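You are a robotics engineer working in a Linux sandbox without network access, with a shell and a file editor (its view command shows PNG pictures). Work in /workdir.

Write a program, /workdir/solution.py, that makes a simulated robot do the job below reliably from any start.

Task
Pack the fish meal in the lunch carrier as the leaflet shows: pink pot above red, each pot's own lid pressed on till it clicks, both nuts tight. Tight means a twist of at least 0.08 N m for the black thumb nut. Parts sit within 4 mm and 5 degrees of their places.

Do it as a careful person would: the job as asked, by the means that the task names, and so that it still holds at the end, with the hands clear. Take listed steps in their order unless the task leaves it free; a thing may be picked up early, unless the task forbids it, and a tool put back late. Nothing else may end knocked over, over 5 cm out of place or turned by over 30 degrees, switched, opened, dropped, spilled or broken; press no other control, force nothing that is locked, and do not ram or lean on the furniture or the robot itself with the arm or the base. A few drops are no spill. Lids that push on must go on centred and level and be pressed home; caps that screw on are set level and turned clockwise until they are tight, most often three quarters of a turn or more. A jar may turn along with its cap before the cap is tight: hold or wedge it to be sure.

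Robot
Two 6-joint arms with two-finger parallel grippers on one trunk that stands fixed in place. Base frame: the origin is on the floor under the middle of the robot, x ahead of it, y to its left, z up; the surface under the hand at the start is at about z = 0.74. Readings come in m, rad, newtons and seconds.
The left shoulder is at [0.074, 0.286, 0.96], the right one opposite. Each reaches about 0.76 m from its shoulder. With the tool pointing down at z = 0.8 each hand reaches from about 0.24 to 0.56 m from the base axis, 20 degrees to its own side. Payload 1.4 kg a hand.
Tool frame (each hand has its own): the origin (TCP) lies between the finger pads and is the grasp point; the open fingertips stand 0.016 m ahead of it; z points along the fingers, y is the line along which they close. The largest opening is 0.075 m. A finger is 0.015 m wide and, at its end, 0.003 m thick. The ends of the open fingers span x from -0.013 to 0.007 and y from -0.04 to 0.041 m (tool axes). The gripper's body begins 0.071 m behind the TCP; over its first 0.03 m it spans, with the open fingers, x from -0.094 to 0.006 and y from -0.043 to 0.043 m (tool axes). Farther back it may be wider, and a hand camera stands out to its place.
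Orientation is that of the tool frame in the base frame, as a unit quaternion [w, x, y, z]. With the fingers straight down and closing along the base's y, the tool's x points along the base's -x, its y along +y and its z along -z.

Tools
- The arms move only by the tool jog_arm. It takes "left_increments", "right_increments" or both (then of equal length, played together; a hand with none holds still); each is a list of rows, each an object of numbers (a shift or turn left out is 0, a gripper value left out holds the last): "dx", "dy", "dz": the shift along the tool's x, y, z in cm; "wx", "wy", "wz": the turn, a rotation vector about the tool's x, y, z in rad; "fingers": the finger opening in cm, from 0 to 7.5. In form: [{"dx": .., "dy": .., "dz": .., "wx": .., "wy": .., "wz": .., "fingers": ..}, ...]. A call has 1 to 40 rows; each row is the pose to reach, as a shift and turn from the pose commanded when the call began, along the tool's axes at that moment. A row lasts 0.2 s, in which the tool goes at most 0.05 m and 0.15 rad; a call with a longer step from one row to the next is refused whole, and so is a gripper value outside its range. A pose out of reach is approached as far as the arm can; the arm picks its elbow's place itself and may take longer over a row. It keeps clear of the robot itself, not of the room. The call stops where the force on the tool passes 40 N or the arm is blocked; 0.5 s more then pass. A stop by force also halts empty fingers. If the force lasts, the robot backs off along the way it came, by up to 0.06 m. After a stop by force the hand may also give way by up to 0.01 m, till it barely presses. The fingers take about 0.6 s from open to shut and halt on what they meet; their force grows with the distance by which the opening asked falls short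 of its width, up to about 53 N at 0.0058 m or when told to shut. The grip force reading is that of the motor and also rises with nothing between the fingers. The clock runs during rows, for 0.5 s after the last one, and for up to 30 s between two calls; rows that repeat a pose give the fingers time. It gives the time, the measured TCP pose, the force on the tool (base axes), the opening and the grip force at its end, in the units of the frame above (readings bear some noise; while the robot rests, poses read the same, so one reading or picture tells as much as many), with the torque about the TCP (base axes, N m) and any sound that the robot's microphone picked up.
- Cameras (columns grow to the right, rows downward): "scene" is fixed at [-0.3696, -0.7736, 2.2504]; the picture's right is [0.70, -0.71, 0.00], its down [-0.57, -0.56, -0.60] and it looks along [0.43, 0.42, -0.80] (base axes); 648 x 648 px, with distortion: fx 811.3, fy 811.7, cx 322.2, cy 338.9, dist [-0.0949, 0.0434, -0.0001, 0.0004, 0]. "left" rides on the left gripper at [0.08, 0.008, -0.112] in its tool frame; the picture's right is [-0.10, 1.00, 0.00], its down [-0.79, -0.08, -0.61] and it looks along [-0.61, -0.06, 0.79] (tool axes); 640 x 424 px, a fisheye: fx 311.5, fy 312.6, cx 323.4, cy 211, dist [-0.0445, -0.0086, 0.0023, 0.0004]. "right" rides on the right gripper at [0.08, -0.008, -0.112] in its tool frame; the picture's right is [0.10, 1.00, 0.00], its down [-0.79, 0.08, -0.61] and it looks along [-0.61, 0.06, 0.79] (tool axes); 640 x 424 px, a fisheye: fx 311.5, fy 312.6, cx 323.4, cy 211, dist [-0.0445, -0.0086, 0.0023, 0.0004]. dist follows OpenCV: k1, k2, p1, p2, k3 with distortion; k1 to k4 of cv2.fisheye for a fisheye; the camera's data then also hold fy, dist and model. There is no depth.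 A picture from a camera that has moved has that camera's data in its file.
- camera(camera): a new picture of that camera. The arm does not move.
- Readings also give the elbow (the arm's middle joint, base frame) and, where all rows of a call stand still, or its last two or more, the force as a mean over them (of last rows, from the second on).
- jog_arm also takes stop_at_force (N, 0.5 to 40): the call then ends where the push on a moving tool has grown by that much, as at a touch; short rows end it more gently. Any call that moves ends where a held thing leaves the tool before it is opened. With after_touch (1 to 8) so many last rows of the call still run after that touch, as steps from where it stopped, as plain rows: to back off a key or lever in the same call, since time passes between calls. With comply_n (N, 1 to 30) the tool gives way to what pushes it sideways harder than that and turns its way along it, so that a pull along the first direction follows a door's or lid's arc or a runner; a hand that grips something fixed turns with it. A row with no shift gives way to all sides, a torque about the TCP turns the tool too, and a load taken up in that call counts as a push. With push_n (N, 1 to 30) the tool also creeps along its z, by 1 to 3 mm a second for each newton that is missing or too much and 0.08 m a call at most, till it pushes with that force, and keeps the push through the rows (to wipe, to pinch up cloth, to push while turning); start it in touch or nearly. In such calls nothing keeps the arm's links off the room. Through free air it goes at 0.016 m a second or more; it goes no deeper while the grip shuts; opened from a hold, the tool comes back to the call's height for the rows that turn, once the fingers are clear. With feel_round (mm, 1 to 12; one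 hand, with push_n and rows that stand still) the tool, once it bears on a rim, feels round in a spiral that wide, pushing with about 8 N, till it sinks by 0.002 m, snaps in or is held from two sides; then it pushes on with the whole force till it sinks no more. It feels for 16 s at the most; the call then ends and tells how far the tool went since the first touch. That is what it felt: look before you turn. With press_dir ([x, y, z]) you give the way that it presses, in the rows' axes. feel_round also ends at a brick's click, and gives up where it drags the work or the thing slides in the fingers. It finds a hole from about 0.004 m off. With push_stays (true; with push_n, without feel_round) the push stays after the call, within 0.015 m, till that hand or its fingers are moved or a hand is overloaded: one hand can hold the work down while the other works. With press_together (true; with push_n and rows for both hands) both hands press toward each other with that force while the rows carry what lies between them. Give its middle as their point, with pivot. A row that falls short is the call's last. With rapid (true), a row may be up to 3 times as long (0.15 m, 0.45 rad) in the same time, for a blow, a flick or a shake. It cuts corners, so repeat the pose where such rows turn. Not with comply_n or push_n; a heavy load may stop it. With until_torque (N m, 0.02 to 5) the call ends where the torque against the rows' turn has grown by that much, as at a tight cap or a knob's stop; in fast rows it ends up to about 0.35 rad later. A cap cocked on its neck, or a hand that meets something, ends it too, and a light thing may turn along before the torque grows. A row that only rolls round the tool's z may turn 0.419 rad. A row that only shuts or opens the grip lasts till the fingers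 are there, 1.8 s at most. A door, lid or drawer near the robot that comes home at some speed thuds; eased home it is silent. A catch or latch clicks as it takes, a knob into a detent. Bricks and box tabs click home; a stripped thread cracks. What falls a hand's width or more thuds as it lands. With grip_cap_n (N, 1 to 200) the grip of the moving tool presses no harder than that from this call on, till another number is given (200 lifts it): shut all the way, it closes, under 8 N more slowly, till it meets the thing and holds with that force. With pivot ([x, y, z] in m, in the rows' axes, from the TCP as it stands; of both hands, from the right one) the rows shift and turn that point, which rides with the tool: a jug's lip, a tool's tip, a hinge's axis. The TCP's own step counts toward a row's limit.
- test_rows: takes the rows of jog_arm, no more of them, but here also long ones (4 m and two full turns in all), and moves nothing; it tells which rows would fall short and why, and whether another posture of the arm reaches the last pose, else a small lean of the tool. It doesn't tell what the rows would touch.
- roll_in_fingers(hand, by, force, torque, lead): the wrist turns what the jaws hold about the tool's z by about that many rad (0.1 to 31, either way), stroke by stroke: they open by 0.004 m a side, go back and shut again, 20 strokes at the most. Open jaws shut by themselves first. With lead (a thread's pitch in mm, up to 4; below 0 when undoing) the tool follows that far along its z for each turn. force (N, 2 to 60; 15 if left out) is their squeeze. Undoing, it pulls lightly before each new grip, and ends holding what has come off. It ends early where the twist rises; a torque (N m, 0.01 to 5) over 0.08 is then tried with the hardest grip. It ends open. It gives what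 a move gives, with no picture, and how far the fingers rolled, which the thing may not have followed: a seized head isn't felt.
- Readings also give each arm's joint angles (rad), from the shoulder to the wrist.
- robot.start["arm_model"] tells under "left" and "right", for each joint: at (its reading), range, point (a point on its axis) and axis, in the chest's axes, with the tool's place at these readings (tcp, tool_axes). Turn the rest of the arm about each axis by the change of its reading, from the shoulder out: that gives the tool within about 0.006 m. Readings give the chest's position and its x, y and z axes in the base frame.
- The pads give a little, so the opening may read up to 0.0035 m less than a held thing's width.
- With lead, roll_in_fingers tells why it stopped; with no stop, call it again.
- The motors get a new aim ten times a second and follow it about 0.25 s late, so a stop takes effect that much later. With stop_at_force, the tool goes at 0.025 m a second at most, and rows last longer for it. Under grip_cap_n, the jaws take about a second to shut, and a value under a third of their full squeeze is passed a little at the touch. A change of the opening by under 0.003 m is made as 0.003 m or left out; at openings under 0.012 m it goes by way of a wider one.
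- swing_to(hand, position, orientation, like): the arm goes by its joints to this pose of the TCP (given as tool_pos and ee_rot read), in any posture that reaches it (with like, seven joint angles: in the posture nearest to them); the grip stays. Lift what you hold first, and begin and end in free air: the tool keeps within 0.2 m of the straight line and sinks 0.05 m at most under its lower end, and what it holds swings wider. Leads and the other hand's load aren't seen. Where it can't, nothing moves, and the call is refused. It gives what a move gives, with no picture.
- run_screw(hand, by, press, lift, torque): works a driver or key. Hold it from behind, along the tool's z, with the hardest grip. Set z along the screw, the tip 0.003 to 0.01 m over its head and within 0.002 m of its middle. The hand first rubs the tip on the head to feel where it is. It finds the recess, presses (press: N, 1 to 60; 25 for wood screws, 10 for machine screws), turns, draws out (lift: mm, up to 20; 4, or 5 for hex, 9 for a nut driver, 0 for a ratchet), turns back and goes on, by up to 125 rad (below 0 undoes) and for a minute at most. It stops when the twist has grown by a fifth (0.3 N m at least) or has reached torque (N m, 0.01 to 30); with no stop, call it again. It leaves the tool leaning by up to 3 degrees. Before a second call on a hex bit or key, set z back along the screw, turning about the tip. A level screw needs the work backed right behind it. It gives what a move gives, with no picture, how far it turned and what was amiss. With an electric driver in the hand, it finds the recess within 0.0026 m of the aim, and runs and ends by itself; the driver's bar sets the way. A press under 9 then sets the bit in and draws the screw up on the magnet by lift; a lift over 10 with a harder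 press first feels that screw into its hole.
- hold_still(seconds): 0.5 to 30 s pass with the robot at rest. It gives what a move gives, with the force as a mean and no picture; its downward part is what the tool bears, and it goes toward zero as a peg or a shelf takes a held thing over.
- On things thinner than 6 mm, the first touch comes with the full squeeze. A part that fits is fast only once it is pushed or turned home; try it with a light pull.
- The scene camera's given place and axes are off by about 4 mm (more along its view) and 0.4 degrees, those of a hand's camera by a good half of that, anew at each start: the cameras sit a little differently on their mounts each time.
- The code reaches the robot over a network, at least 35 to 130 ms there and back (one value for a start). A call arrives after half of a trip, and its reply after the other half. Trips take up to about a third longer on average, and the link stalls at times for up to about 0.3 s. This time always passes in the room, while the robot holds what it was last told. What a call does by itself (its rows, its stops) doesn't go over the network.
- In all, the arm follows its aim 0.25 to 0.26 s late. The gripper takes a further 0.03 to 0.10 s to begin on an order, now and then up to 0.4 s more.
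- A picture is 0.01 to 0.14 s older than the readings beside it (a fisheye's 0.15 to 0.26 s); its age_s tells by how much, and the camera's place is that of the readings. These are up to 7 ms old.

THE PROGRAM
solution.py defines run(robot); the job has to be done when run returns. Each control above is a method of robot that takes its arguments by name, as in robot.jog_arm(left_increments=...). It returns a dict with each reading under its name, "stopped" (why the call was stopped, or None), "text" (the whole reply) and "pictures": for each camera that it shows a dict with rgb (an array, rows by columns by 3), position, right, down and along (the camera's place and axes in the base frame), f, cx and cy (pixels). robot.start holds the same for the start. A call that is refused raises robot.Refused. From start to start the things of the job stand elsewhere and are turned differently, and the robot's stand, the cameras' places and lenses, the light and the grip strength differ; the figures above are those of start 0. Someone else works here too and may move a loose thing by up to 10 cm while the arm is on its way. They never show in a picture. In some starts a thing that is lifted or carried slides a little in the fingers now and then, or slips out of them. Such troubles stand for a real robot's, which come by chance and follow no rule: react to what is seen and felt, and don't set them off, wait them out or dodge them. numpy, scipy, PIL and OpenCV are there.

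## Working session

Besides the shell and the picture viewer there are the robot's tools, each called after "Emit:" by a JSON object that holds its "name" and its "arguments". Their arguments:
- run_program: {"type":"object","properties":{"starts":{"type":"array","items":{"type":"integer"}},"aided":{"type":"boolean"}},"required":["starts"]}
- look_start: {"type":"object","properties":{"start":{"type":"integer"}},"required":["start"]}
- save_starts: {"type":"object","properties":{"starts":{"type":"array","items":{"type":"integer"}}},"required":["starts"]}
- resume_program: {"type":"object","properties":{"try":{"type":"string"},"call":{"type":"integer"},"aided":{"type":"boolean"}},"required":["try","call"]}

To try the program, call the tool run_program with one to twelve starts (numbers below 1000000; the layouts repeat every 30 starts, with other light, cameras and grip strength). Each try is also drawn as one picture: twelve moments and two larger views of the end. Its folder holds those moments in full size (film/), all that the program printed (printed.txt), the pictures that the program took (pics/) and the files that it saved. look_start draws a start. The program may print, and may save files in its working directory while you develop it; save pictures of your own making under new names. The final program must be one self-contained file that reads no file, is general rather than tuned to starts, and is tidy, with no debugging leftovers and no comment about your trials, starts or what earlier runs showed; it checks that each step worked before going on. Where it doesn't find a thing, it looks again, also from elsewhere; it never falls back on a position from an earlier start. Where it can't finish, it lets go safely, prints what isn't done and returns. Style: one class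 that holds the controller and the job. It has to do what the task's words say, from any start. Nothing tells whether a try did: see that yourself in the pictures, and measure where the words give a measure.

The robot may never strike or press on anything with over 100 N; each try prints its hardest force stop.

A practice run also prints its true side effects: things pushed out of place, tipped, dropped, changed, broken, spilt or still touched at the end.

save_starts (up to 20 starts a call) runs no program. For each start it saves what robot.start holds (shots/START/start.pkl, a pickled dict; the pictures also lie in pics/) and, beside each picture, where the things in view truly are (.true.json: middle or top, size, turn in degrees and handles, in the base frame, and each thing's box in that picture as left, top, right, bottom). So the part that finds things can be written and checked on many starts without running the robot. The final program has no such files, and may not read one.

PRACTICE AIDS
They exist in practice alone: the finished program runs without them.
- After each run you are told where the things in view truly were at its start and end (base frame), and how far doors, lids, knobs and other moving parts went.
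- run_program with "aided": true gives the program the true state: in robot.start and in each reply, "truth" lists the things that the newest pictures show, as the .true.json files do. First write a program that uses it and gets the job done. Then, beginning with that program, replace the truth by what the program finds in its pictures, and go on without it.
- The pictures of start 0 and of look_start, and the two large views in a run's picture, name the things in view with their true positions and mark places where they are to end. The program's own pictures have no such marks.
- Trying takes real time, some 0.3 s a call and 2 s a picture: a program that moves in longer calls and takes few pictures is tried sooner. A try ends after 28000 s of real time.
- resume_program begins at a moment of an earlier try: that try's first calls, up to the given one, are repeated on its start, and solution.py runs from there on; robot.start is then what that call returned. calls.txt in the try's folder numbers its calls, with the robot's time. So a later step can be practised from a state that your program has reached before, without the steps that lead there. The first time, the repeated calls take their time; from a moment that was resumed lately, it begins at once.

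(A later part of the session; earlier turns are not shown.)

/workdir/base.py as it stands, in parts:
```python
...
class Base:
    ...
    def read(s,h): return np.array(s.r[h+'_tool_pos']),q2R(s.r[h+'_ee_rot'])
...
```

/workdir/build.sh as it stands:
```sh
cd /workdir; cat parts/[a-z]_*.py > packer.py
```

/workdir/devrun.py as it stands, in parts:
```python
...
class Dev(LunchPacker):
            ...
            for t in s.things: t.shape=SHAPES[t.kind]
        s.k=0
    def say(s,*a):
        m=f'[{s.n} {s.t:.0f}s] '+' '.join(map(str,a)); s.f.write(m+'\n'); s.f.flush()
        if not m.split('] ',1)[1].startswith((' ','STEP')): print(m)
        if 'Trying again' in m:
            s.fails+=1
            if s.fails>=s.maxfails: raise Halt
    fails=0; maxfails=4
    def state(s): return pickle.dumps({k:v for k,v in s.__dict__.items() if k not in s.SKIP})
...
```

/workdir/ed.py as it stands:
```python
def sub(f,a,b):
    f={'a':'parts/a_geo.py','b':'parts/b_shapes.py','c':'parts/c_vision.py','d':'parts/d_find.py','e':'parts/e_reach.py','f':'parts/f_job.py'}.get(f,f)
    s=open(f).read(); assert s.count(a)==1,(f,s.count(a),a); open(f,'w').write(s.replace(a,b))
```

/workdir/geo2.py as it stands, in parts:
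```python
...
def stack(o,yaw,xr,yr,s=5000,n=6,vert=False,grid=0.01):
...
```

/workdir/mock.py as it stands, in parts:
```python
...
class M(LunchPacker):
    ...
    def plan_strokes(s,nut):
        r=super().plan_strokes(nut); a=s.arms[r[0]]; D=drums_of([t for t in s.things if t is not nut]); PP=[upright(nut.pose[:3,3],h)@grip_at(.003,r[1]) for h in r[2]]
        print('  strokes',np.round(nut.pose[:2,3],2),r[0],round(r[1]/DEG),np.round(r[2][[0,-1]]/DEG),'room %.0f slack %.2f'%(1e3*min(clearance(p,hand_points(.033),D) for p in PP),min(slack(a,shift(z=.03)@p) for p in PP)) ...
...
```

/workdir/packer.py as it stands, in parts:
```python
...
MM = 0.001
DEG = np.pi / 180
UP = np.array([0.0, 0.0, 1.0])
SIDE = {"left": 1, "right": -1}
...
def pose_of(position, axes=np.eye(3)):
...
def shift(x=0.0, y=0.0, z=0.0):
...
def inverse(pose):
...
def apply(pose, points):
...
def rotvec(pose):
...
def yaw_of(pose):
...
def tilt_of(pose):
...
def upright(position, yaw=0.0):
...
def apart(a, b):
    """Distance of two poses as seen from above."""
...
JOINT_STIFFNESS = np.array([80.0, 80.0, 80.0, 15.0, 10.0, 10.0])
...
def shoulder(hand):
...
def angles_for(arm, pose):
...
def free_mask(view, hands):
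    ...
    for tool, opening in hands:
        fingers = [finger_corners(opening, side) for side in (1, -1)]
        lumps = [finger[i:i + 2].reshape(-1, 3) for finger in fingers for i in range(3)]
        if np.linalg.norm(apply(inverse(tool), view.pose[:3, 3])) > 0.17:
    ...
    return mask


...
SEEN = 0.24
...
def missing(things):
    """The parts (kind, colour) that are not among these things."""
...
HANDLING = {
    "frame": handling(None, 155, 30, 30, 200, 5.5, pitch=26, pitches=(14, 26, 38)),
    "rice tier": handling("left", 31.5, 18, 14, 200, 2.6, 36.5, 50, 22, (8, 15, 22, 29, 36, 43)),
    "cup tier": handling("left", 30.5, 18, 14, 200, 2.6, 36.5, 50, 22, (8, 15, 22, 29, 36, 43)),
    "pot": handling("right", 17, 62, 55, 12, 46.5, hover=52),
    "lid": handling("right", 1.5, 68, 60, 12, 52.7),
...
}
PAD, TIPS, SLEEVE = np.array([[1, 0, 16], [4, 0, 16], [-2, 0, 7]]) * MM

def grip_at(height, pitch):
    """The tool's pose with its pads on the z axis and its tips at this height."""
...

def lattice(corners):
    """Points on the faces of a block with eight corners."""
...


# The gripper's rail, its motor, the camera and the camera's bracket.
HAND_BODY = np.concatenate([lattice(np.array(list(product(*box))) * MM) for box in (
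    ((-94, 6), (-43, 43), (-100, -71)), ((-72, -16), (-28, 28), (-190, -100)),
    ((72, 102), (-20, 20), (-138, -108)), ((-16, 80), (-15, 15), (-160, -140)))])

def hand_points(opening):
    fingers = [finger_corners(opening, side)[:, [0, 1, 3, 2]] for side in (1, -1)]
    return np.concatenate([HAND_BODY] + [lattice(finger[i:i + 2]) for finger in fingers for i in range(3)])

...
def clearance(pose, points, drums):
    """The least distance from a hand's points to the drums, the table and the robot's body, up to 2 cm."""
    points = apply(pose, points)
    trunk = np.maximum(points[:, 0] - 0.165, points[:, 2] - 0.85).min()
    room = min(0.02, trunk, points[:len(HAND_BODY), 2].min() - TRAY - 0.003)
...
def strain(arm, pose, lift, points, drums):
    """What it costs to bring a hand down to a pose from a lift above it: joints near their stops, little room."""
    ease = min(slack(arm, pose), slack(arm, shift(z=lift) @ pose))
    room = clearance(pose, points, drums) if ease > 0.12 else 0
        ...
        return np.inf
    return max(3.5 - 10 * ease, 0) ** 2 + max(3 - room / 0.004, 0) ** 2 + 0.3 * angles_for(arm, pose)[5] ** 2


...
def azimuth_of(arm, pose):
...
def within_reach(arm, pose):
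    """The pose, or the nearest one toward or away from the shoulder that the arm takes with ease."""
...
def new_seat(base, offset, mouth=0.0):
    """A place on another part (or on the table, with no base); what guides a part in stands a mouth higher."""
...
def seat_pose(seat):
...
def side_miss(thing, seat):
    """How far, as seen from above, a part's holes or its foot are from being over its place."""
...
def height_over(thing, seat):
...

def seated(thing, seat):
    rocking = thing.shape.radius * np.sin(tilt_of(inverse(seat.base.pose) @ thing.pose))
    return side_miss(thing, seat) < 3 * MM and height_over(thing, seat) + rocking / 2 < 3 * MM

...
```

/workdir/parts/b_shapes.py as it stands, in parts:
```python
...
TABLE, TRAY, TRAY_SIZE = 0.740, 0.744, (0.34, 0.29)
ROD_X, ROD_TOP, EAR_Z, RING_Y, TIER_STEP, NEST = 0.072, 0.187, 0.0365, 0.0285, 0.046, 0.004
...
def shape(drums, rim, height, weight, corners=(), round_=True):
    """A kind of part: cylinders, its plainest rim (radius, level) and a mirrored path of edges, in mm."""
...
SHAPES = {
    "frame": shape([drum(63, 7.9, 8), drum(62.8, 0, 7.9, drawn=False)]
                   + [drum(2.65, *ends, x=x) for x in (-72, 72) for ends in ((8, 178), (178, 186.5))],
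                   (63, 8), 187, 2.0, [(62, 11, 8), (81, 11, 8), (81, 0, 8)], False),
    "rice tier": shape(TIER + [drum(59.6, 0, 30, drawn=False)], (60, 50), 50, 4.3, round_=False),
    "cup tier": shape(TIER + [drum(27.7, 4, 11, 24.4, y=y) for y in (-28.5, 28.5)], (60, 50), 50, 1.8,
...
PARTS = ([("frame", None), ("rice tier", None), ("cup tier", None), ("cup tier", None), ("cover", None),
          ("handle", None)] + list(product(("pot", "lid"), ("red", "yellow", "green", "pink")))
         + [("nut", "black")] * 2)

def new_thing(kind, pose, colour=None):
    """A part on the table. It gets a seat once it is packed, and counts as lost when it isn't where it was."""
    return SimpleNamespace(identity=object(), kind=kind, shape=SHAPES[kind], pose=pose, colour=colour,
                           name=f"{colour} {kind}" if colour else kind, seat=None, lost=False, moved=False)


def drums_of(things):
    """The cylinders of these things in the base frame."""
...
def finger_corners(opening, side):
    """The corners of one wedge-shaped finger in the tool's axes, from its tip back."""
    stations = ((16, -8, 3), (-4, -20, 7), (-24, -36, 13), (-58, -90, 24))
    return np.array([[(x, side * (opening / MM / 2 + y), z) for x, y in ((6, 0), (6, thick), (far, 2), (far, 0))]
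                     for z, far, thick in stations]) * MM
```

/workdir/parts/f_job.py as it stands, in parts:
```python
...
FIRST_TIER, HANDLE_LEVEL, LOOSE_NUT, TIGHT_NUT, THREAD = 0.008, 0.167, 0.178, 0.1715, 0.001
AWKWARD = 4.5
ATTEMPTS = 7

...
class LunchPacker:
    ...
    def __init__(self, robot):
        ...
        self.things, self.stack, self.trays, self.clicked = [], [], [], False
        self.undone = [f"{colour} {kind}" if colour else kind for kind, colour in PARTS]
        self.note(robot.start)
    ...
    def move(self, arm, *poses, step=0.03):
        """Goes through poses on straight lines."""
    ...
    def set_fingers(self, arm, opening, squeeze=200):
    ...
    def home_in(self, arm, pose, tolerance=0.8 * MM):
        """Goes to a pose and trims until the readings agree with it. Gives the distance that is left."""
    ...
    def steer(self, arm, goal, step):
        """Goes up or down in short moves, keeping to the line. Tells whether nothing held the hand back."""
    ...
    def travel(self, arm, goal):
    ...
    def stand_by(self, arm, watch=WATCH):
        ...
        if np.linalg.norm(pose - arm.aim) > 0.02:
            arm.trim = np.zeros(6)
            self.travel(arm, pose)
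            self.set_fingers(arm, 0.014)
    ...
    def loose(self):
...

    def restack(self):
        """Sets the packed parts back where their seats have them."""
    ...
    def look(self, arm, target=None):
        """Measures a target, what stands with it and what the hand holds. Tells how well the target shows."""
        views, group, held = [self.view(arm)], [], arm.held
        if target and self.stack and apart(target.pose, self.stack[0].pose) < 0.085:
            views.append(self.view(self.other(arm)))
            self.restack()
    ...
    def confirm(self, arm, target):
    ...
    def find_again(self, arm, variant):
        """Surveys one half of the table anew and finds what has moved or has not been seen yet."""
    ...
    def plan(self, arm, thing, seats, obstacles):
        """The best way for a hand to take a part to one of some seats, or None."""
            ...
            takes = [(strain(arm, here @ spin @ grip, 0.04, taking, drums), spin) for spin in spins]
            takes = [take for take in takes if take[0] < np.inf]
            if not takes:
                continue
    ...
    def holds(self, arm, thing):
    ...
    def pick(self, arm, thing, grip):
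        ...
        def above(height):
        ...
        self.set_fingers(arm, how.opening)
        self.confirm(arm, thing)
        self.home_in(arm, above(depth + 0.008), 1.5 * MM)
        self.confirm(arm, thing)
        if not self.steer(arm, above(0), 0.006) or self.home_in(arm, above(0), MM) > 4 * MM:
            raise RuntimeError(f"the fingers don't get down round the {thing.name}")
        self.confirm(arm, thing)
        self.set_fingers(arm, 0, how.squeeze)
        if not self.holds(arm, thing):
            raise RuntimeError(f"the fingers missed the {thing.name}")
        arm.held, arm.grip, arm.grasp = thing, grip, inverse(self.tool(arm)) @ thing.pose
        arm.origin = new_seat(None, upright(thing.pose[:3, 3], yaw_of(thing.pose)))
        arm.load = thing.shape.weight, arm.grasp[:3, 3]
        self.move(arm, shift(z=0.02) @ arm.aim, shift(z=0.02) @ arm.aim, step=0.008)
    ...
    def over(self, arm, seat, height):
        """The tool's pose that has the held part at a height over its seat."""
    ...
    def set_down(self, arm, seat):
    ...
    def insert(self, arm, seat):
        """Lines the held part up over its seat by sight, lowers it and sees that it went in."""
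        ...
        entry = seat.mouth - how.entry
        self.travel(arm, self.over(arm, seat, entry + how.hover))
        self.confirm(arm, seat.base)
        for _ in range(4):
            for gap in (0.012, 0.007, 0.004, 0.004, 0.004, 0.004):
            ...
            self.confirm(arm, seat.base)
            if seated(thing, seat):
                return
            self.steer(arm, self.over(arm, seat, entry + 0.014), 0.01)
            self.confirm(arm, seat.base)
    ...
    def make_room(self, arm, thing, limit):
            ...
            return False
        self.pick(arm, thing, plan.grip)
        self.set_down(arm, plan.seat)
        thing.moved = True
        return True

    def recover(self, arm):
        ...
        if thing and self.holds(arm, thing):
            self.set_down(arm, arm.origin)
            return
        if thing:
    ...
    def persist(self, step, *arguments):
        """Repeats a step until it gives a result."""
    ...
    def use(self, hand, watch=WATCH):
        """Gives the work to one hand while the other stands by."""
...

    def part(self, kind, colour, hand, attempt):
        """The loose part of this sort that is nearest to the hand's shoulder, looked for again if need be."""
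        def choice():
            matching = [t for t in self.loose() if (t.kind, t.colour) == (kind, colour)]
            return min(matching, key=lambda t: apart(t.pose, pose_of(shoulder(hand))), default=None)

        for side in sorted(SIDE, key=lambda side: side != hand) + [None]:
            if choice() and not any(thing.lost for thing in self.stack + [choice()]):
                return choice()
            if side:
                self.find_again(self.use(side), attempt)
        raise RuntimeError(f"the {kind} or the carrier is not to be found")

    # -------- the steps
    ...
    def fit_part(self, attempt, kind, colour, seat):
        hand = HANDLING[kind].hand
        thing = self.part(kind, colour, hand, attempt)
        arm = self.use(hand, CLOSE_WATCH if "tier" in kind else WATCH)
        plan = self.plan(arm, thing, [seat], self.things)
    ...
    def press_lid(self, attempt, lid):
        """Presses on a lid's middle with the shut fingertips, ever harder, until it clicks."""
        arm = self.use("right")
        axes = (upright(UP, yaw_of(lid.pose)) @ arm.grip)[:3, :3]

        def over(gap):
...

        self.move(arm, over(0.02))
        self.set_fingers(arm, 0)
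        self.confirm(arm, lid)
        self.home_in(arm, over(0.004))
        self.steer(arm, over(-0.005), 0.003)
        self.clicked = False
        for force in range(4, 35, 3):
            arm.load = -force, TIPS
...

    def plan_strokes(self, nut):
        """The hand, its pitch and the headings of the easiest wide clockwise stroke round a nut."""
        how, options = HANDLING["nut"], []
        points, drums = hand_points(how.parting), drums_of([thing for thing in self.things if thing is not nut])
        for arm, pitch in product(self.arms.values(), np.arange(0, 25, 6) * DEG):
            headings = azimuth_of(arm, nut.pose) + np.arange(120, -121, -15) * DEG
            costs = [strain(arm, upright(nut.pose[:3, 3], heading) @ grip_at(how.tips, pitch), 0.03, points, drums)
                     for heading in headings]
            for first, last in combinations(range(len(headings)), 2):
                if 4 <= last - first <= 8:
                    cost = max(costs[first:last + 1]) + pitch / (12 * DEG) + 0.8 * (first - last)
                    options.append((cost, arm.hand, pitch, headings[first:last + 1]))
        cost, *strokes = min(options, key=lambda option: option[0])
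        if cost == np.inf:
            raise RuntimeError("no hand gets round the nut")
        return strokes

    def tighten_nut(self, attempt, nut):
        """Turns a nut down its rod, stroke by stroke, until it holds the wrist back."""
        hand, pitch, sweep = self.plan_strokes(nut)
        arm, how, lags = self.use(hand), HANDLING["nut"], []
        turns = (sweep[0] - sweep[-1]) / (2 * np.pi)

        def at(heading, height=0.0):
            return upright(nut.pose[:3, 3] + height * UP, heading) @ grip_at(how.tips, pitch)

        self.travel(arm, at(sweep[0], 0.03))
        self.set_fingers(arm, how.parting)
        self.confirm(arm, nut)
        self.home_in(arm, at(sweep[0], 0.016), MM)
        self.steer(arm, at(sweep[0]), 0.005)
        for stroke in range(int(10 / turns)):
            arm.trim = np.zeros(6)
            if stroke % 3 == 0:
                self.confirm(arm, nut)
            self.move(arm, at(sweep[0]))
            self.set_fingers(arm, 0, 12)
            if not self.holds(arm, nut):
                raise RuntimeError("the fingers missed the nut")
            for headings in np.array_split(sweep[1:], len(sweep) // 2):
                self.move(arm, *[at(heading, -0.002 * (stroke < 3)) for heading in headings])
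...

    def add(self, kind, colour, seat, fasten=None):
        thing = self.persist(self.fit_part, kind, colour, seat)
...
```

```bash
cd /workdir && cp -r parts tmp/parts_021 && python3 - <<'E'
from ed import sub
sub('b','''    stations = ((16, -8, 3), (-4, -20, 7), (-24, -36, 13), (-58, -90, 24))
    return np.array([[(x, side * (opening / MM / 2 + y), z) for x, y in ((6, 0), (6, thick), (far, 2), (far, 0))]
''','''    stations = ((16, -8, 3), (-4, -20, 7), (-24, -36, 13), (-58, -90, 24), (-71, -94, 24))
    return np.array([[(x, side * (opening / MM / 2 + y), z) for x, y in product((6, far), (0, thick))]
''')
sub('b','''    """A part on the table. It gets a seat once it is packed, and counts as lost when it isn't where it was."""
    return SimpleNamespace(identity=object(), kind=kind, shape=SHAPES[kind], pose=pose, colour=colour,
                           name=f"{colour} {kind}" if colour else kind, seat=None, lost=False, moved=False)
''','''    """A part on the table. It gets a seat once it is packed, and counts as lost when it isn't where it was."""
    return SimpleNamespace(identity=object(), kind=kind, shape=SHAPES[kind], pose=pose, colour=colour,
                           name=name_of(kind, colour), seat=None, lost=False, moved=False, home=pose, tried=[])
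''')
sub('b','''def new_thing(kind''','''def name_of(kind, colour):
    return f"{colour} {kind}" if colour else kind


def new_thing(kind''')
sub('e','''    ((-94, 6), (-43, 43), (-100, -71)), ((-72, -16), (-28, 28), (-190, -100)),
    ((72, 102), (-20, 20), (-138, -108)), ((-16, 80), (-15, 15), (-160, -140)))])''','''    ((-94, 6), (-43, 43), (-100, -71)), ((-92, -60), (-18, 18), (-125, -100)), ((-72, -16), (-28, 28), (-190, -100)),
    ((72, 102), (-20, 20), (-138, -108)), ((-16, 80), (-15, 15), (-160, -140)))])''')
sub('e',"# The gripper's rail, its motor, the camera and the camera's bracket.","# The gripper's rail, its motor, the wrist, the camera and the camera's bracket.")
sub('e','''    fingers = [finger_corners(opening, side)[:, [0, 1, 3, 2]] for side in (1, -1)]
    return np.concatenate([HAND_BODY] + [lattice(finger[i:i + 2]) for finger in fingers for i in range(3)])''','''    fingers = [finger_corners(opening, side) for side in (1, -1)]
    return np.concatenate([HAND_BODY] + [lattice(finger[i:i + 2]) for finger in fingers for i in range(4)])''')
sub('e','''    """The least distance from a hand's points to the drums, the table and the robot's body, up to 2 cm."""
    points = apply(pose, points)
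''','''    """The least distance, up to 2 cm, at which a hand's points pass the drums, the table and the robot's body
    on their way down to a pose."""
    points, drums = apply(pose, points), drums.copy()
    drop = np.where(drums[:, 5] > 0.5, drums[:, 2] - TABLE, 0)
    drums[:, :3] -= drop[:, None] * drums[:, 3:6]
    drums[:, 6] += drop
''')
sub('e','''    """What it costs to bring a hand down to a pose from a lift above it: joints near their stops, little room."""
''','''    """What it costs to bring a hand down to a pose from a lift above it: joints near their stops, little room,
    the robot's body in the camera's way."""
''')
sub('e','''    return max(3.5 - 10 * ease, 0) ** 2 + max(3 - room / 0.004, 0) ** 2 + 0.3 * angles_for(arm, pose)[5] ** 2
''','''    return (max(3.5 - 10 * ease, 0) ** 2 + max(3 - room / 0.004, 0) ** 2 + 0.3 * angles_for(arm, pose)[5] ** 2
            + 3 * (apply(pose, arm.mount[:3, 3])[0] < BODY_FRONT))
''')
sub('e','''    trunk = np.maximum(points[:, 0] - 0.165, points[:, 2] - 0.85).min()''','''    trunk = np.maximum(points[:, 0] - BODY_FRONT, points[:, 2] - BODY_TOP).min()''')
sub('e','''PAD, TIPS, SLEEVE =''','''BODY_FRONT, BODY_TOP = 0.165, 0.85
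PAD, TIPS, SLEEVE =''')
sub('e','''def seated(thing, seat):
    rocking = thing.shape.radius * np.sin(tilt_of(inverse(seat.base.pose) @ thing.pose))
    return side_miss(thing, seat) < 3 * MM and height_over(thing, seat) + rocking / 2 < 3 * MM''','''def seated(thing, seat, tolerance=3.3 * MM):
    """Tells whether a part is down in its place, and not on a rim or a rod's end or beside it."""
    miss = inverse(seat.base.pose @ seat.offset) @ thing.pose
    sideways = np.hypot(*miss[:2, 3]) + ROD_X * abs(yaw_of(miss)) * (not thing.shape.round)
    return sideways < 7 * MM and miss[2, 3] + thing.shape.radius * np.sin(tilt_of(miss)) / 2 < tolerance''')
sub('e','''def lattice(corners):''','''def turning_grip(nut, heading, pitch, height=0.0):
    """The tool's pose that has a nut well inside the fingers' width."""
    return upright(nut.pose[:3, 3] + height * UP, heading) @ shift(-0.003) @ grip_at(HANDLING["nut"].tips, pitch)


def lattice(corners):''')
sub('c','''[finger[i:i + 2].reshape(-1, 3) for finger in fingers for i in range(3)]''','''[finger[i:i + 2].reshape(-1, 3) for finger in fingers for i in range(3)]''')

sub('f','''[f"{colour} {kind}" if colour else kind for kind, colour in PARTS]''','''[name_of(*part) for part in PARTS]''')
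sub('f','''        if target and self.stack and apart(target.pose, self.stack[0].pose) < 0.085:
''','''        if target and self.in_carrier(target):
''')
sub('f','''    def restack(self):''','''    def in_carrier(self, thing):
        return bool(self.stack) and apart(thing.pose, self.stack[0].pose) < 0.085

    def restack(self):''')
sub('f','''            takes = [take for take in takes if take[0] < np.inf]
''','''            takes = [(cost + 2 * sum(np.linalg.norm(rotvec(here @ spin @ grip @ inverse(pose))) < 0.35
                                     for pose in thing.tried), spin) for cost, spin in takes if cost < np.inf]
''')
sub('f','''        arm.trim = np.zeros(6)
        self.travel(arm, within_reach(arm, above(depth + 0.04)))''','''        arm.trim = np.zeros(6)
        self.travel(arm, within_reach(arm, above(depth + 0.04)))''')
sub('f','''        self.confirm(arm, thing)
        if not self.steer(arm, above(0), 0.006) or self.home_in(arm, above(0), MM) > 4 * MM:
            raise RuntimeError(f"the fingers don't get down round the {thing.name}")
        self.confirm(arm, thing)
        self.set_fingers(arm, 0, how.squeeze)
''','''        self.confirm(arm, thing)
        thing.tried.append(above(0))
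        if not self.steer(arm, above(0), 0.006) or self.home_in(arm, above(0), MM) > 4 * MM:
            raise RuntimeError(f"the fingers don't get down round the {thing.name}")
        pose = thing.pose
        if self.look(arm, thing) < SEEN:
            thing.pose = pose
        self.set_fingers(arm, 0, how.squeeze)
''')
sub('f','''        arm.origin = new_seat(None, upright(thing.pose[:3, 3], yaw_of(thing.pose)))
''','''        if not self.in_carrier(thing):
            thing.home = upright(thing.pose[:3, 3], yaw_of(thing.pose))
''')
sub('f','''            self.set_down(arm, arm.origin)
''','''            self.set_down(arm, new_seat(None, thing.home))
''')
sub('f','''        self.travel(arm, self.over(arm, seat, entry + how.hover))
        self.confirm(arm, seat.base)
''','''        if self.in_carrier(thing):
            self.steer(arm, shift(z=entry + how.hover - height_over(thing, seat)) @ arm.aim, 0.01)
            self.look(arm)
        self.travel(arm, self.over(arm, seat, entry + how.hover))
        self.confirm(arm, seat.base)
''')
sub('f','''            if seated(thing, seat):
                return
''','''            if seated(thing, seat, 5 * MM):
                return
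''')
sub('f','''        thing.moved = True
        return True''','''        thing.moved, thing.tried = True, []
        return True''')
sub('f','''    def part(self, kind, colour, hand, attempt):
        """The loose part of this sort that is nearest to the hand's shoulder, looked for again if need be."""
        def choice():
            matching = [t for t in self.loose() if (t.kind, t.colour) == (kind, colour)]
            return min(matching, key=lambda t: apart(t.pose, pose_of(shoulder(hand))), default=None)

        for side in sorted(SIDE, key=lambda side: side != hand) + [None]:
            if choice() and not any(thing.lost for thing in self.stack + [choice()]):
                return choice()
            if side:
                self.find_again(self.use(side), attempt)
        raise RuntimeError(f"the {kind} or the carrier is not to be found")
''','''    def regain(self, hand, attempt, wanted=None):
        """Looks again, with this hand first, while a thing is lost or a wanted part has not been seen."""
        for side in sorted(SIDE, key=lambda side: side != hand):
            if wanted in missing(self.things) or any(thing.lost for thing in self.things):
                self.find_again(self.use(side), attempt)
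        if self.stack and self.stack[0].lost:
            raise RuntimeError("the carrier is not to be found")

    def part(self, kind, colour, hand, attempt, seat=None):
        """The loose part of this sort that is nearest to the hand's shoulder. One that has left the fingers and
        is nowhere on the table is sought at its seat."""
        self.regain(hand, attempt, (kind, colour))
        thing = min((t for t in self.loose() if (t.kind, t.colour) == (kind, colour)), default=None,
                    key=lambda t: t.lost + apart(t.pose, pose_of(shoulder(hand))))
        if thing and thing.lost and seat:
            thing.pose, thing.lost = seat.base.pose @ seat.offset, False
        if not thing or thing.lost:
            raise RuntimeError(f"the {name_of(kind, colour)} is not to be found")
        return thing
''')
sub('f','''        thing = self.part(kind, colour, hand, attempt)
''','''        thing = self.part(kind, colour, hand, attempt, seat)
''')
sub('f','''        self.pick(arm, thing, plan.grip)
        self.insert(arm, plan.seat)''','''        self.pick(arm, thing, plan.grip)
        self.clicked = False
        self.insert(arm, plan.seat)''')
sub('f','''        """Presses on a lid's middle with the shut fingertips, ever harder, until it clicks."""
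        arm = self.use("right")
''','''        """Presses on a lid's middle with the shut fingertips, ever harder, until it clicks. After two tries in
        vain the lid is set on anew."""
        if attempt % 3 == 2 and not self.clicked:
            self.stack.remove(lid)
            seat, lid.seat = lid.seat, None
            self.persist(self.fit_part, lid.kind, lid.colour, seat)
        self.regain("right", attempt)
        arm = self.use("right")
''')
sub('f','''        self.move(arm, over(0.02))
        self.set_fingers(arm, 0)
''','''        if apart(arm.aim, lid.pose) > 0.03:
            self.travel(arm, over(0.02))
        self.move(arm, over(0.02))
        self.set_fingers(arm, 0)
''')
sub('f','''        self.clicked = False
        for force in range(4, 35, 3):''','''        for force in range(4, 35, 3):''')
s=open('parts/f_job.py').read()
a=s.index('    def plan_strokes'); b=s.index('    def add(self')
s=s[:a]+'''    def plan_strokes(self, nut):
        """The hand, its pitch and the headings of the easiest wide clockwise stroke round a nut."""
        points, options = hand_points(HANDLING["nut"].parting), []
        drums = drums_of([thing for thing in self.things if thing is not nut])
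        for arm, pitch in product(self.arms.values(), np.arange(0, 25, 6) * DEG):
            headings = azimuth_of(arm, nut.pose) + np.arange(120, -121, -15) * DEG
            costs = [strain(arm, turning_grip(nut, heading, pitch), 0.03, points, drums) for heading in headings]
            for first, last in combinations(range(len(headings)), 2):
                if 4 <= last - first <= 8:
                    cost = max(costs[first:last + 1]) + pitch / (12 * DEG) + 0.8 * (first - last)
                    options.append((cost, arm.hand, pitch, headings[first:last + 1]))
        cost, *strokes = min(options, key=lambda option: option[0])
        if cost == np.inf:
            raise RuntimeError("no hand gets round the nut")
        return strokes

    def tighten_nut(self, attempt, nut):
        """Turns a nut down its rod, stroke by stroke, until it holds the wrist back in three strokes running.
        The wrist's lag behind its command measures the twist; two strokes with open fingers tell its zero."""
        self.regain("right", attempt)
        hand, pitch, sweep = self.plan_strokes(nut)
        arm, opening = self.use(hand), HANDLING["nut"].parting
        stages, turns = np.array_split(sweep[1:], len(sweep) // 2), (sweep[0] - sweep[-1]) / (2 * np.pi)

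        def swing(headings, height=0.0):
            self.move(arm, *[turning_grip(nut, heading, pitch, height) for heading in headings])
            return arm.sent - arm.q

        self.travel(arm, turning_grip(nut, sweep[0], pitch, 0.03))
        self.set_fingers(arm, opening)
        self.confirm(arm, nut)
        self.home_in(arm, turning_grip(nut, sweep[0], pitch, 0.016), MM)
        self.steer(arm, turning_grip(nut, sweep[0], pitch), 0.005)
        lags, firm = [], 0
        for _ in range(2):
            lags += [swing(stage) for stage in stages]
            arm.trim = (np.mean(lags, axis=0) + swing(sweep[::-1])) / 2
        for stroke in range(int(10 / turns)):
            if stroke % 3 == 0 or firm:
                self.confirm(arm, nut)
                swing(sweep[:1])
            self.set_fingers(arm, 0, 16)
            if not self.holds(arm, nut):
                raise RuntimeError("the fingers missed the nut")
            for stage in stages:
                lags.append(swing(stage, -0.002 * (stroke < 3)))
                twist = (np.median(lags, axis=0) - lags[-1])[5] * JOINT_STIFFNESS[5] * SIDE[hand]
                if twist > TIGHT_TWIST:
                    break
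            firm = firm + 1 if twist > TIGHT_TWIST else 0
            self.set_fingers(arm, opening)
            if firm == 3:
                self.steer(arm, shift(z=0.03) @ arm.aim, 0.008)
                return True
            nut.seat.offset[2, 3] = max(nut.seat.offset[2, 3] - turns * THREAD, TIGHT_NUT)
            nut.pose[2, 3] = seat_pose(nut.seat)[2, 3]
            swing(sweep[sweep >= stage[-1]][::-1])
        raise RuntimeError("the nut does not get tight")

'''+s[b:]
open('parts/f_job.py','w').write(s)
sub('f','''AWKWARD = 4.5
''','''TIGHT_TWIST = 0.11
AWKWARD = 4.5
''')
sub('mock.py',"upright(nut.pose[:3,3],h)@grip_at(.003,r[1])","turning_grip(nut,h,r[1])")
E
sh build.sh; (python3 mock.py 0 1 2 3 4 5 6 7 8 9 > tmp/m1.txt 2>&1 &  python3 mock.py 10 11 12 13 14 15 16 17 18 19 > tmp/m2.txt 2>&1; wait); cat tmp/m1.txt tmp/m2.txt | cut -c1-130
```

```text
start 0
  strokes [0.29 0.05] left 18 [ -2. -92.] room 9 slack 0.46
  strokes [ 0.39 -0.05] left 24 [-17. -77.] room 7 slack 0.43
The lunch carrier is packed.
  calls 1289 sim 1886 looks 196 cpu 17
start 1
   travel right None room 20 at 0/9 slack 0.04 other 0.33 [ 0.32 -0.32  0.98]
  black nut   right [ 0.31 -0.29]  cost 4.2 pitch  15 hd   -4 ->  103  room 7 11 slack 0.50 0.39 0.6s
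  strokes [0.29 0.05] left 18 [ -2. -92.] room 9 slack 0.46
  strokes [ 0.39 -0.05] left 24 [-17. -77.] room 7 slack 0.43
The lunch carrier is packed.
  calls 1318 sim 1926 looks 202 cpu 18
start 2
  strokes [0.29 0.05] left 18 [ -2. -92.] room 9 slack 0.46
  black nut   right [ 0.63 -0.4 ]  cost 4.0 pitch  27 hd   18 ->   93  room 7 12 slack 0.52 0.53 0.6s
  strokes [ 0.39 -0.05] left 24 [-17. -77.] room 7 slack 0.43
The lunch carrier is packed.
  calls 1341 sim 1956 looks 208 cpu 18
start 3
  strokes [ 0.39 -0.05] left 24 [-17. -77.] room 7 slack 0.43
  strokes [0.29 0.05] left 18 [ -2. -92.] room 9 slack 0.46
The lunch carrier is packed.
  calls 1343 sim 1958 looks 208 cpu 21
start 4
  strokes [0.29 0.05] left 18 [ -2. -92.] room 9 slack 0.46
  strokes [ 0.39 -0.05] left 24 [-17. -77.] room 7 slack 0.43
The lunch carrier is packed.
  calls 1343 sim 1958 looks 208 cpu 20
start 5
  black nut   right [ 0.22 -0.28]  cost 4.6 pitch  21 hd  -87 ->  113  room 6 10 slack 0.30 0.45 1.0s
  black nut   right [ 0.22 -0.28] FETCH cost 3.8 pitch  15 hd  -87 ->   13  room 6 18 slack 0.28 0.60 2.0s
  black nut   right [ 0.22 -0.28] FETCH cost 3.8 pitch  15 hd  -87 ->   13  room 6 18 slack 0.28 0.60 1.6s
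  strokes [0.29 0.05] left 18 [ -2. -92.] room 9 slack 0.46
  strokes [ 0.39 -0.05] left 24 [-17. -77.] room 7 slack 0.43
The lunch carrier is packed.
  calls 1295 sim 1898 looks 196 cpu 21
start 6
  black nut   right [ 0.39 -0.28]  cost 4.4 pitch  21 hd   70 ->  113  room 7 13 slack 0.84 0.43 1.1s
  strokes [0.29 0.05] left 18 [ -2. -92.] room 9 slack 0.46
  strokes [ 0.39 -0.05] left 24 [-17. -77.] room 7 slack 0.43
The lunch carrier is packed.
  calls 1316 sim 1927 looks 202 cpu 18
start 7
  black nut   right [ 0.38 -0.45]  cost 3.3 pitch  27 hd  -95 ->   93  room 10 12 slack 0.74 0.53 1.3s
  strokes [ 0.39 -0.05] left 24 [-17. -77.] room 7 slack 0.43
  strokes [0.29 0.05] left 18 [ -2. -92.] room 9 slack 0.46
The lunch carrier is packed.
  calls 1317 sim 1934 looks 202 cpu 19
start 8
   travel right None room 20 at 0/9 slack 0.04 other 0.32 [ 0.32 -0.32  0.98]
  strokes [ 0.39 -0.05] left 24 [-17. -77.] room 7 slack 0.43
  strokes [0.29 0.05] left 18 [ -2. -92.] room 9 slack 0.46
The lunch carrier is packed.
  calls 1336 sim 1942 looks 208 cpu 20
start 9
  black nut   right [ 0.21 -0.15]  cost 10.0 pitch  45 hd  110 ->  123  room 3 11 slack 0.37 0.55 0.3s
  black nut   right [ 0.21 -0.15] FETCH cost 8.0 pitch   9 hd    0 ->   30  room 5 20 slack 0.46 0.92 0.9s
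  black nut   right [ 0.21 -0.15] FETCH cost 8.0 pitch   9 hd    0 ->   30  room 5 20 slack 0.46 0.92 0.9s
  strokes [0.29 0.12] left 18 [ -8. -83.] room 10 slack 0.46
  black nut   right [ 0.54 -0.14]  cost 3.2 pitch  33 hd    5 ->   93  room 9 13 slack 1.28 0.63 0.8s
  strokes [0.39 0.02] left 18 [-11. -86.] room 6 slack 0.32
The lunch carrier is packed.
  calls 1352 sim 1923 looks 200 cpu 18
start 10
   travel right None room 20 at 0/15 slack 0.05 other 0.37 [ 0.32 -0.32  0.98]
  strokes [ 0.39 -0.04] left 18 [-16. -76.] room 8 slack 0.26
  strokes [0.29 0.06] left 18 [ -1. -91.] room 9 slack 0.46
The lunch carrier is packed.
  calls 1319 sim 1927 looks 202 cpu 18
start 11
  black nut   right [ 0.27 -0.48]  cost 3.3 pitch  15 hd  -75 ->  -17  room 7 11 slack 0.67 0.47 1.2s
  strokes [ 0.39 -0.11] right 6 [ -0. -60.] room 7 slack 0.17
  strokes [ 0.29 -0.01] left 18 [ -8. -83.] room 10 slack 0.41
The lunch carrier is packed.
  calls 1332 sim 1913 looks 198 cpu 17
start 12
  black nut   right [ 0.2  -0.25]  cost 8.6 pitch  -9 hd    3 ->  -57  room 13 11 slack 0.50 0.23 0.4s
  black nut   right [ 0.2  -0.25] FETCH cost 3.7 pitch   3 hd    3 ->   13  room 12 20 slack 0.31 0.90 1.1s
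  black nut   right [ 0.2  -0.25] FETCH cost 3.7 pitch   3 hd    3 ->   13  room 12 20 slack 0.31 0.90 0.9s
  black nut   right [ 0.26 -0.37]  cost 3.8 pitch -15 hd   -0 ->  173  room 12 12 slack 0.86 0.23 1.1s
  strokes [0.29 0.05] left 18 [ -2. -92.] room 9 slack 0.46
  strokes [ 0.39 -0.05] left 24 [-17. -77.] room 7 slack 0.43
The lunch carrier is packed.
  calls 1318 sim 1917 looks 202 cpu 20
start 13
  strokes [0.29 0.05] left 18 [ -2. -92.] room 9 slack 0.46
  strokes [ 0.39 -0.05] left 24 [-17. -77.] room 7 slack 0.43
The lunch carrier is packed.
  calls 1292 sim 1887 looks 196 cpu 16
start 14
  black nut   right [ 0.26 -0.5 ]  cost 3.8 pitch  27 hd  -89 ->  113  room 8 11 slack 0.54 0.51 1.2s
  strokes [0.29 0.05] left 18 [ -2. -92.] room 9 slack 0.46
  strokes [ 0.39 -0.05] left 24 [-17. -77.] room 7 slack 0.43
The lunch carrier is packed.
  calls 1294 sim 1906 looks 196 cpu 16
start 15
  black nut   right [ 0.3  -0.35]  cost 4.3 pitch  27 hd  -98 ->   93  room 8 12 slack 0.38 0.53 1.2s
  strokes [ 0.39 -0.04] left 18 [-16. -76.] room 8 slack 0.26
  strokes [0.29 0.06] left 18 [ -1. -91.] room 9 slack 0.46
The lunch carrier is packed.
  calls 1292 sim 1899 looks 196 cpu 16
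start 16
  black nut   right [ 0.25 -0.39]  cost 3.2 pitch  21 hd  -78 ->  113  room 9 13 slack 0.36 0.43 1.2s
  strokes [0.29 0.05] left 18 [ -2. -92.] room 9 slack 0.46
  black nut   right [ 0.3  -0.39]  cost 3.7 pitch  27 hd  -92 ->   93  room 9 12 slack 0.59 0.53 1.1s
  strokes [ 0.39 -0.05] left 24 [-17. -77.] room 7 slack 0.43
The lunch carrier is packed.
  calls 1295 sim 1902 looks 196 cpu 16
start 17
  strokes [ 0.39 -0.05] left 24 [-17. -77.] room 7 slack 0.43
  strokes [0.29 0.05] left 18 [ -2. -92.] room 9 slack 0.46
The lunch carrier is packed.
  calls 1336 sim 1930 looks 208 cpu 20
start 18
  black nut   right [ 0.26 -0.25]  cost 6.9 pitch  21 hd  102 ->   93  room 5 10 slack 0.40 0.40 1.1s
  strokes [0.39 0.02] left 18 [-11. -86.] room 6 slack 0.32
  strokes [0.29 0.12] left 18 [ -8. -83.] room 10 slack 0.46
The lunch carrier is packed.
  calls 1352 sim 1927 looks 200 cpu 20
start 19
  strokes [ 0.39 -0.05] left 24 [-17. -77.] room 7 slack 0.43
  strokes [0.29 0.05] left 18 [ -2. -92.] room 9 slack 0.46
The lunch carrier is packed.
  calls 1318 sim 1921 looks 202 cpu 19
```

```bash
cd /workdir && python3 mock.py 4 | cut -c1-120; sed -i 's/fails=0; maxfails=4/fails=0; maxfails=7/' devrun.py; cat solution.py; free -m; df -h /workdir | tail -1; du -sh runs
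```

```text
start 4
  frame        left [0.54 0.02]  cost 0.9 pitch  38 hd  -75 ->   -2  room 20 20 slack 0.75 0.86 0.1s
  frame       right [0.54 0.02]  cost 0.2 pitch  26 hd   -0 ->   73  room 20 20 slack 0.62 0.80 0.1s
  rice tier    left [0.56 0.4 ]  cost 0.1 pitch  22 hd  -21 ->  -27  room 20 17 slack 0.62 1.06 0.3s
  cup tier     left [0.4  0.39]  cost 0.1 pitch  22 hd  -11 ->  -17  room 20 13 slack 1.04 1.08 0.3s
  yellow pot  right [ 0.61 -0.22]  cost 0.8 pitch  33 hd    9 ->   43  room 20 10 slack 1.05 1.07 0.5s
  red pot     right [ 0.6  -0.36]  cost 7.1 pitch  -3 hd -120 ->   43  room 10 10 slack 0.17 0.49 0.8s
  red pot     right [ 0.6  -0.36] FETCH cost 0.1 pitch  21 hd  -10 ->  -30  room 16 20 slack 0.71 1.11 0.9s
  red pot     right [ 0.6  -0.36] FETCH cost 0.1 pitch  21 hd  -10 ->  -30  room 16 20 slack 0.71 1.11 0.5s
  red pot     right [ 0.41 -0.5 ]  cost 1.9 pitch  -3 hd  -30 ->   43  room 20 10 slack 0.58 0.49 1.0s
  red lid     right [ 0.46 -0.3 ]  cost 2.7 pitch  15 hd   -0 ->   43  room 17 6 slack 1.16 0.92 1.3s
  yellow lid  right [ 0.46 -0.43]  cost 2.4 pitch  21 hd  -20 ->   43  room 14 6 slack 1.18 0.99 1.2s
  cup tier     left [0.57 0.26]  cost 0.1 pitch  22 hd  -21 ->  -27  room 20 20 slack 0.81 0.92 0.3s
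  green pot   right [ 0.56 -0.3 ]  cost 0.8 pitch  33 hd   -0 ->   43  room 20 10 slack 1.31 1.15 0.8s
  pink pot    right [ 0.62 -0.44]  none 0.4s
  pink pot    right [ 0.62 -0.44] FETCH cost 0.3 pitch  27 hd  -14 ->  -24  room 20 20 slack 0.62 1.21 0.6s
  pink pot    right [ 0.62 -0.44] FETCH cost 0.3 pitch  27 hd  -14 ->  -24  room 20 20 slack 0.62 1.21 0.4s
  pink pot    right [ 0.47 -0.49]  cost 2.7 pitch   3 hd  -24 ->   43  room 20 8 slack 0.59 0.49 1.0s
  pink lid    right [ 0.51 -0.23]  cost 2.7 pitch  15 hd   10 ->   43  room 20 6 slack 1.02 0.76 0.9s
  green lid   right [ 0.51 -0.36]  cost 2.4 pitch  21 hd  -10 ->   43  room 20 6 slack 1.22 0.83 0.9s
  cover        left [0.41 0.24]  cost 0.0 pitch  15 hd   -6 ->  -47  room 20 17 slack 1.00 0.63 0.3s
  handle      right [ 0.37 -0.29]  cost 1.7 pitch  -5 hd   90 ->  133  room 20 20 slack 0.61 0.64 0.1s
  black nut   right [ 0.34 -0.4 ]  cost 2.1 pitch  21 hd  -94 ->  113  room 9 10 slack 0.71 0.45 1.2s
  strokes [0.29 0.05] left 18 [ -2. -92.] room 9 slack 0.46
  black nut   right [ 0.4  -0.43]  cost 1.1 pitch  21 hd  -10 ->  -17  room 13 10 slack 0.91 0.48 0.8s
  strokes [ 0.39 -0.05] left 24 [-17. -77.] room 7 slack 0.43
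The lunch carrier is packed.
  calls 1343 sim 1958 looks 208 cpu 21
import sys; sys.path.insert(0,'/workdir')
import devrun
def run(robot): devrun.main(robot)
               total        used        free      shared  buff/cache   available
Mem:            3984         338        3548          13         332        3646
Swap:              0           0           0
/dev/vda        252G  3.7G   78G   5% /
1.8G	runs
```

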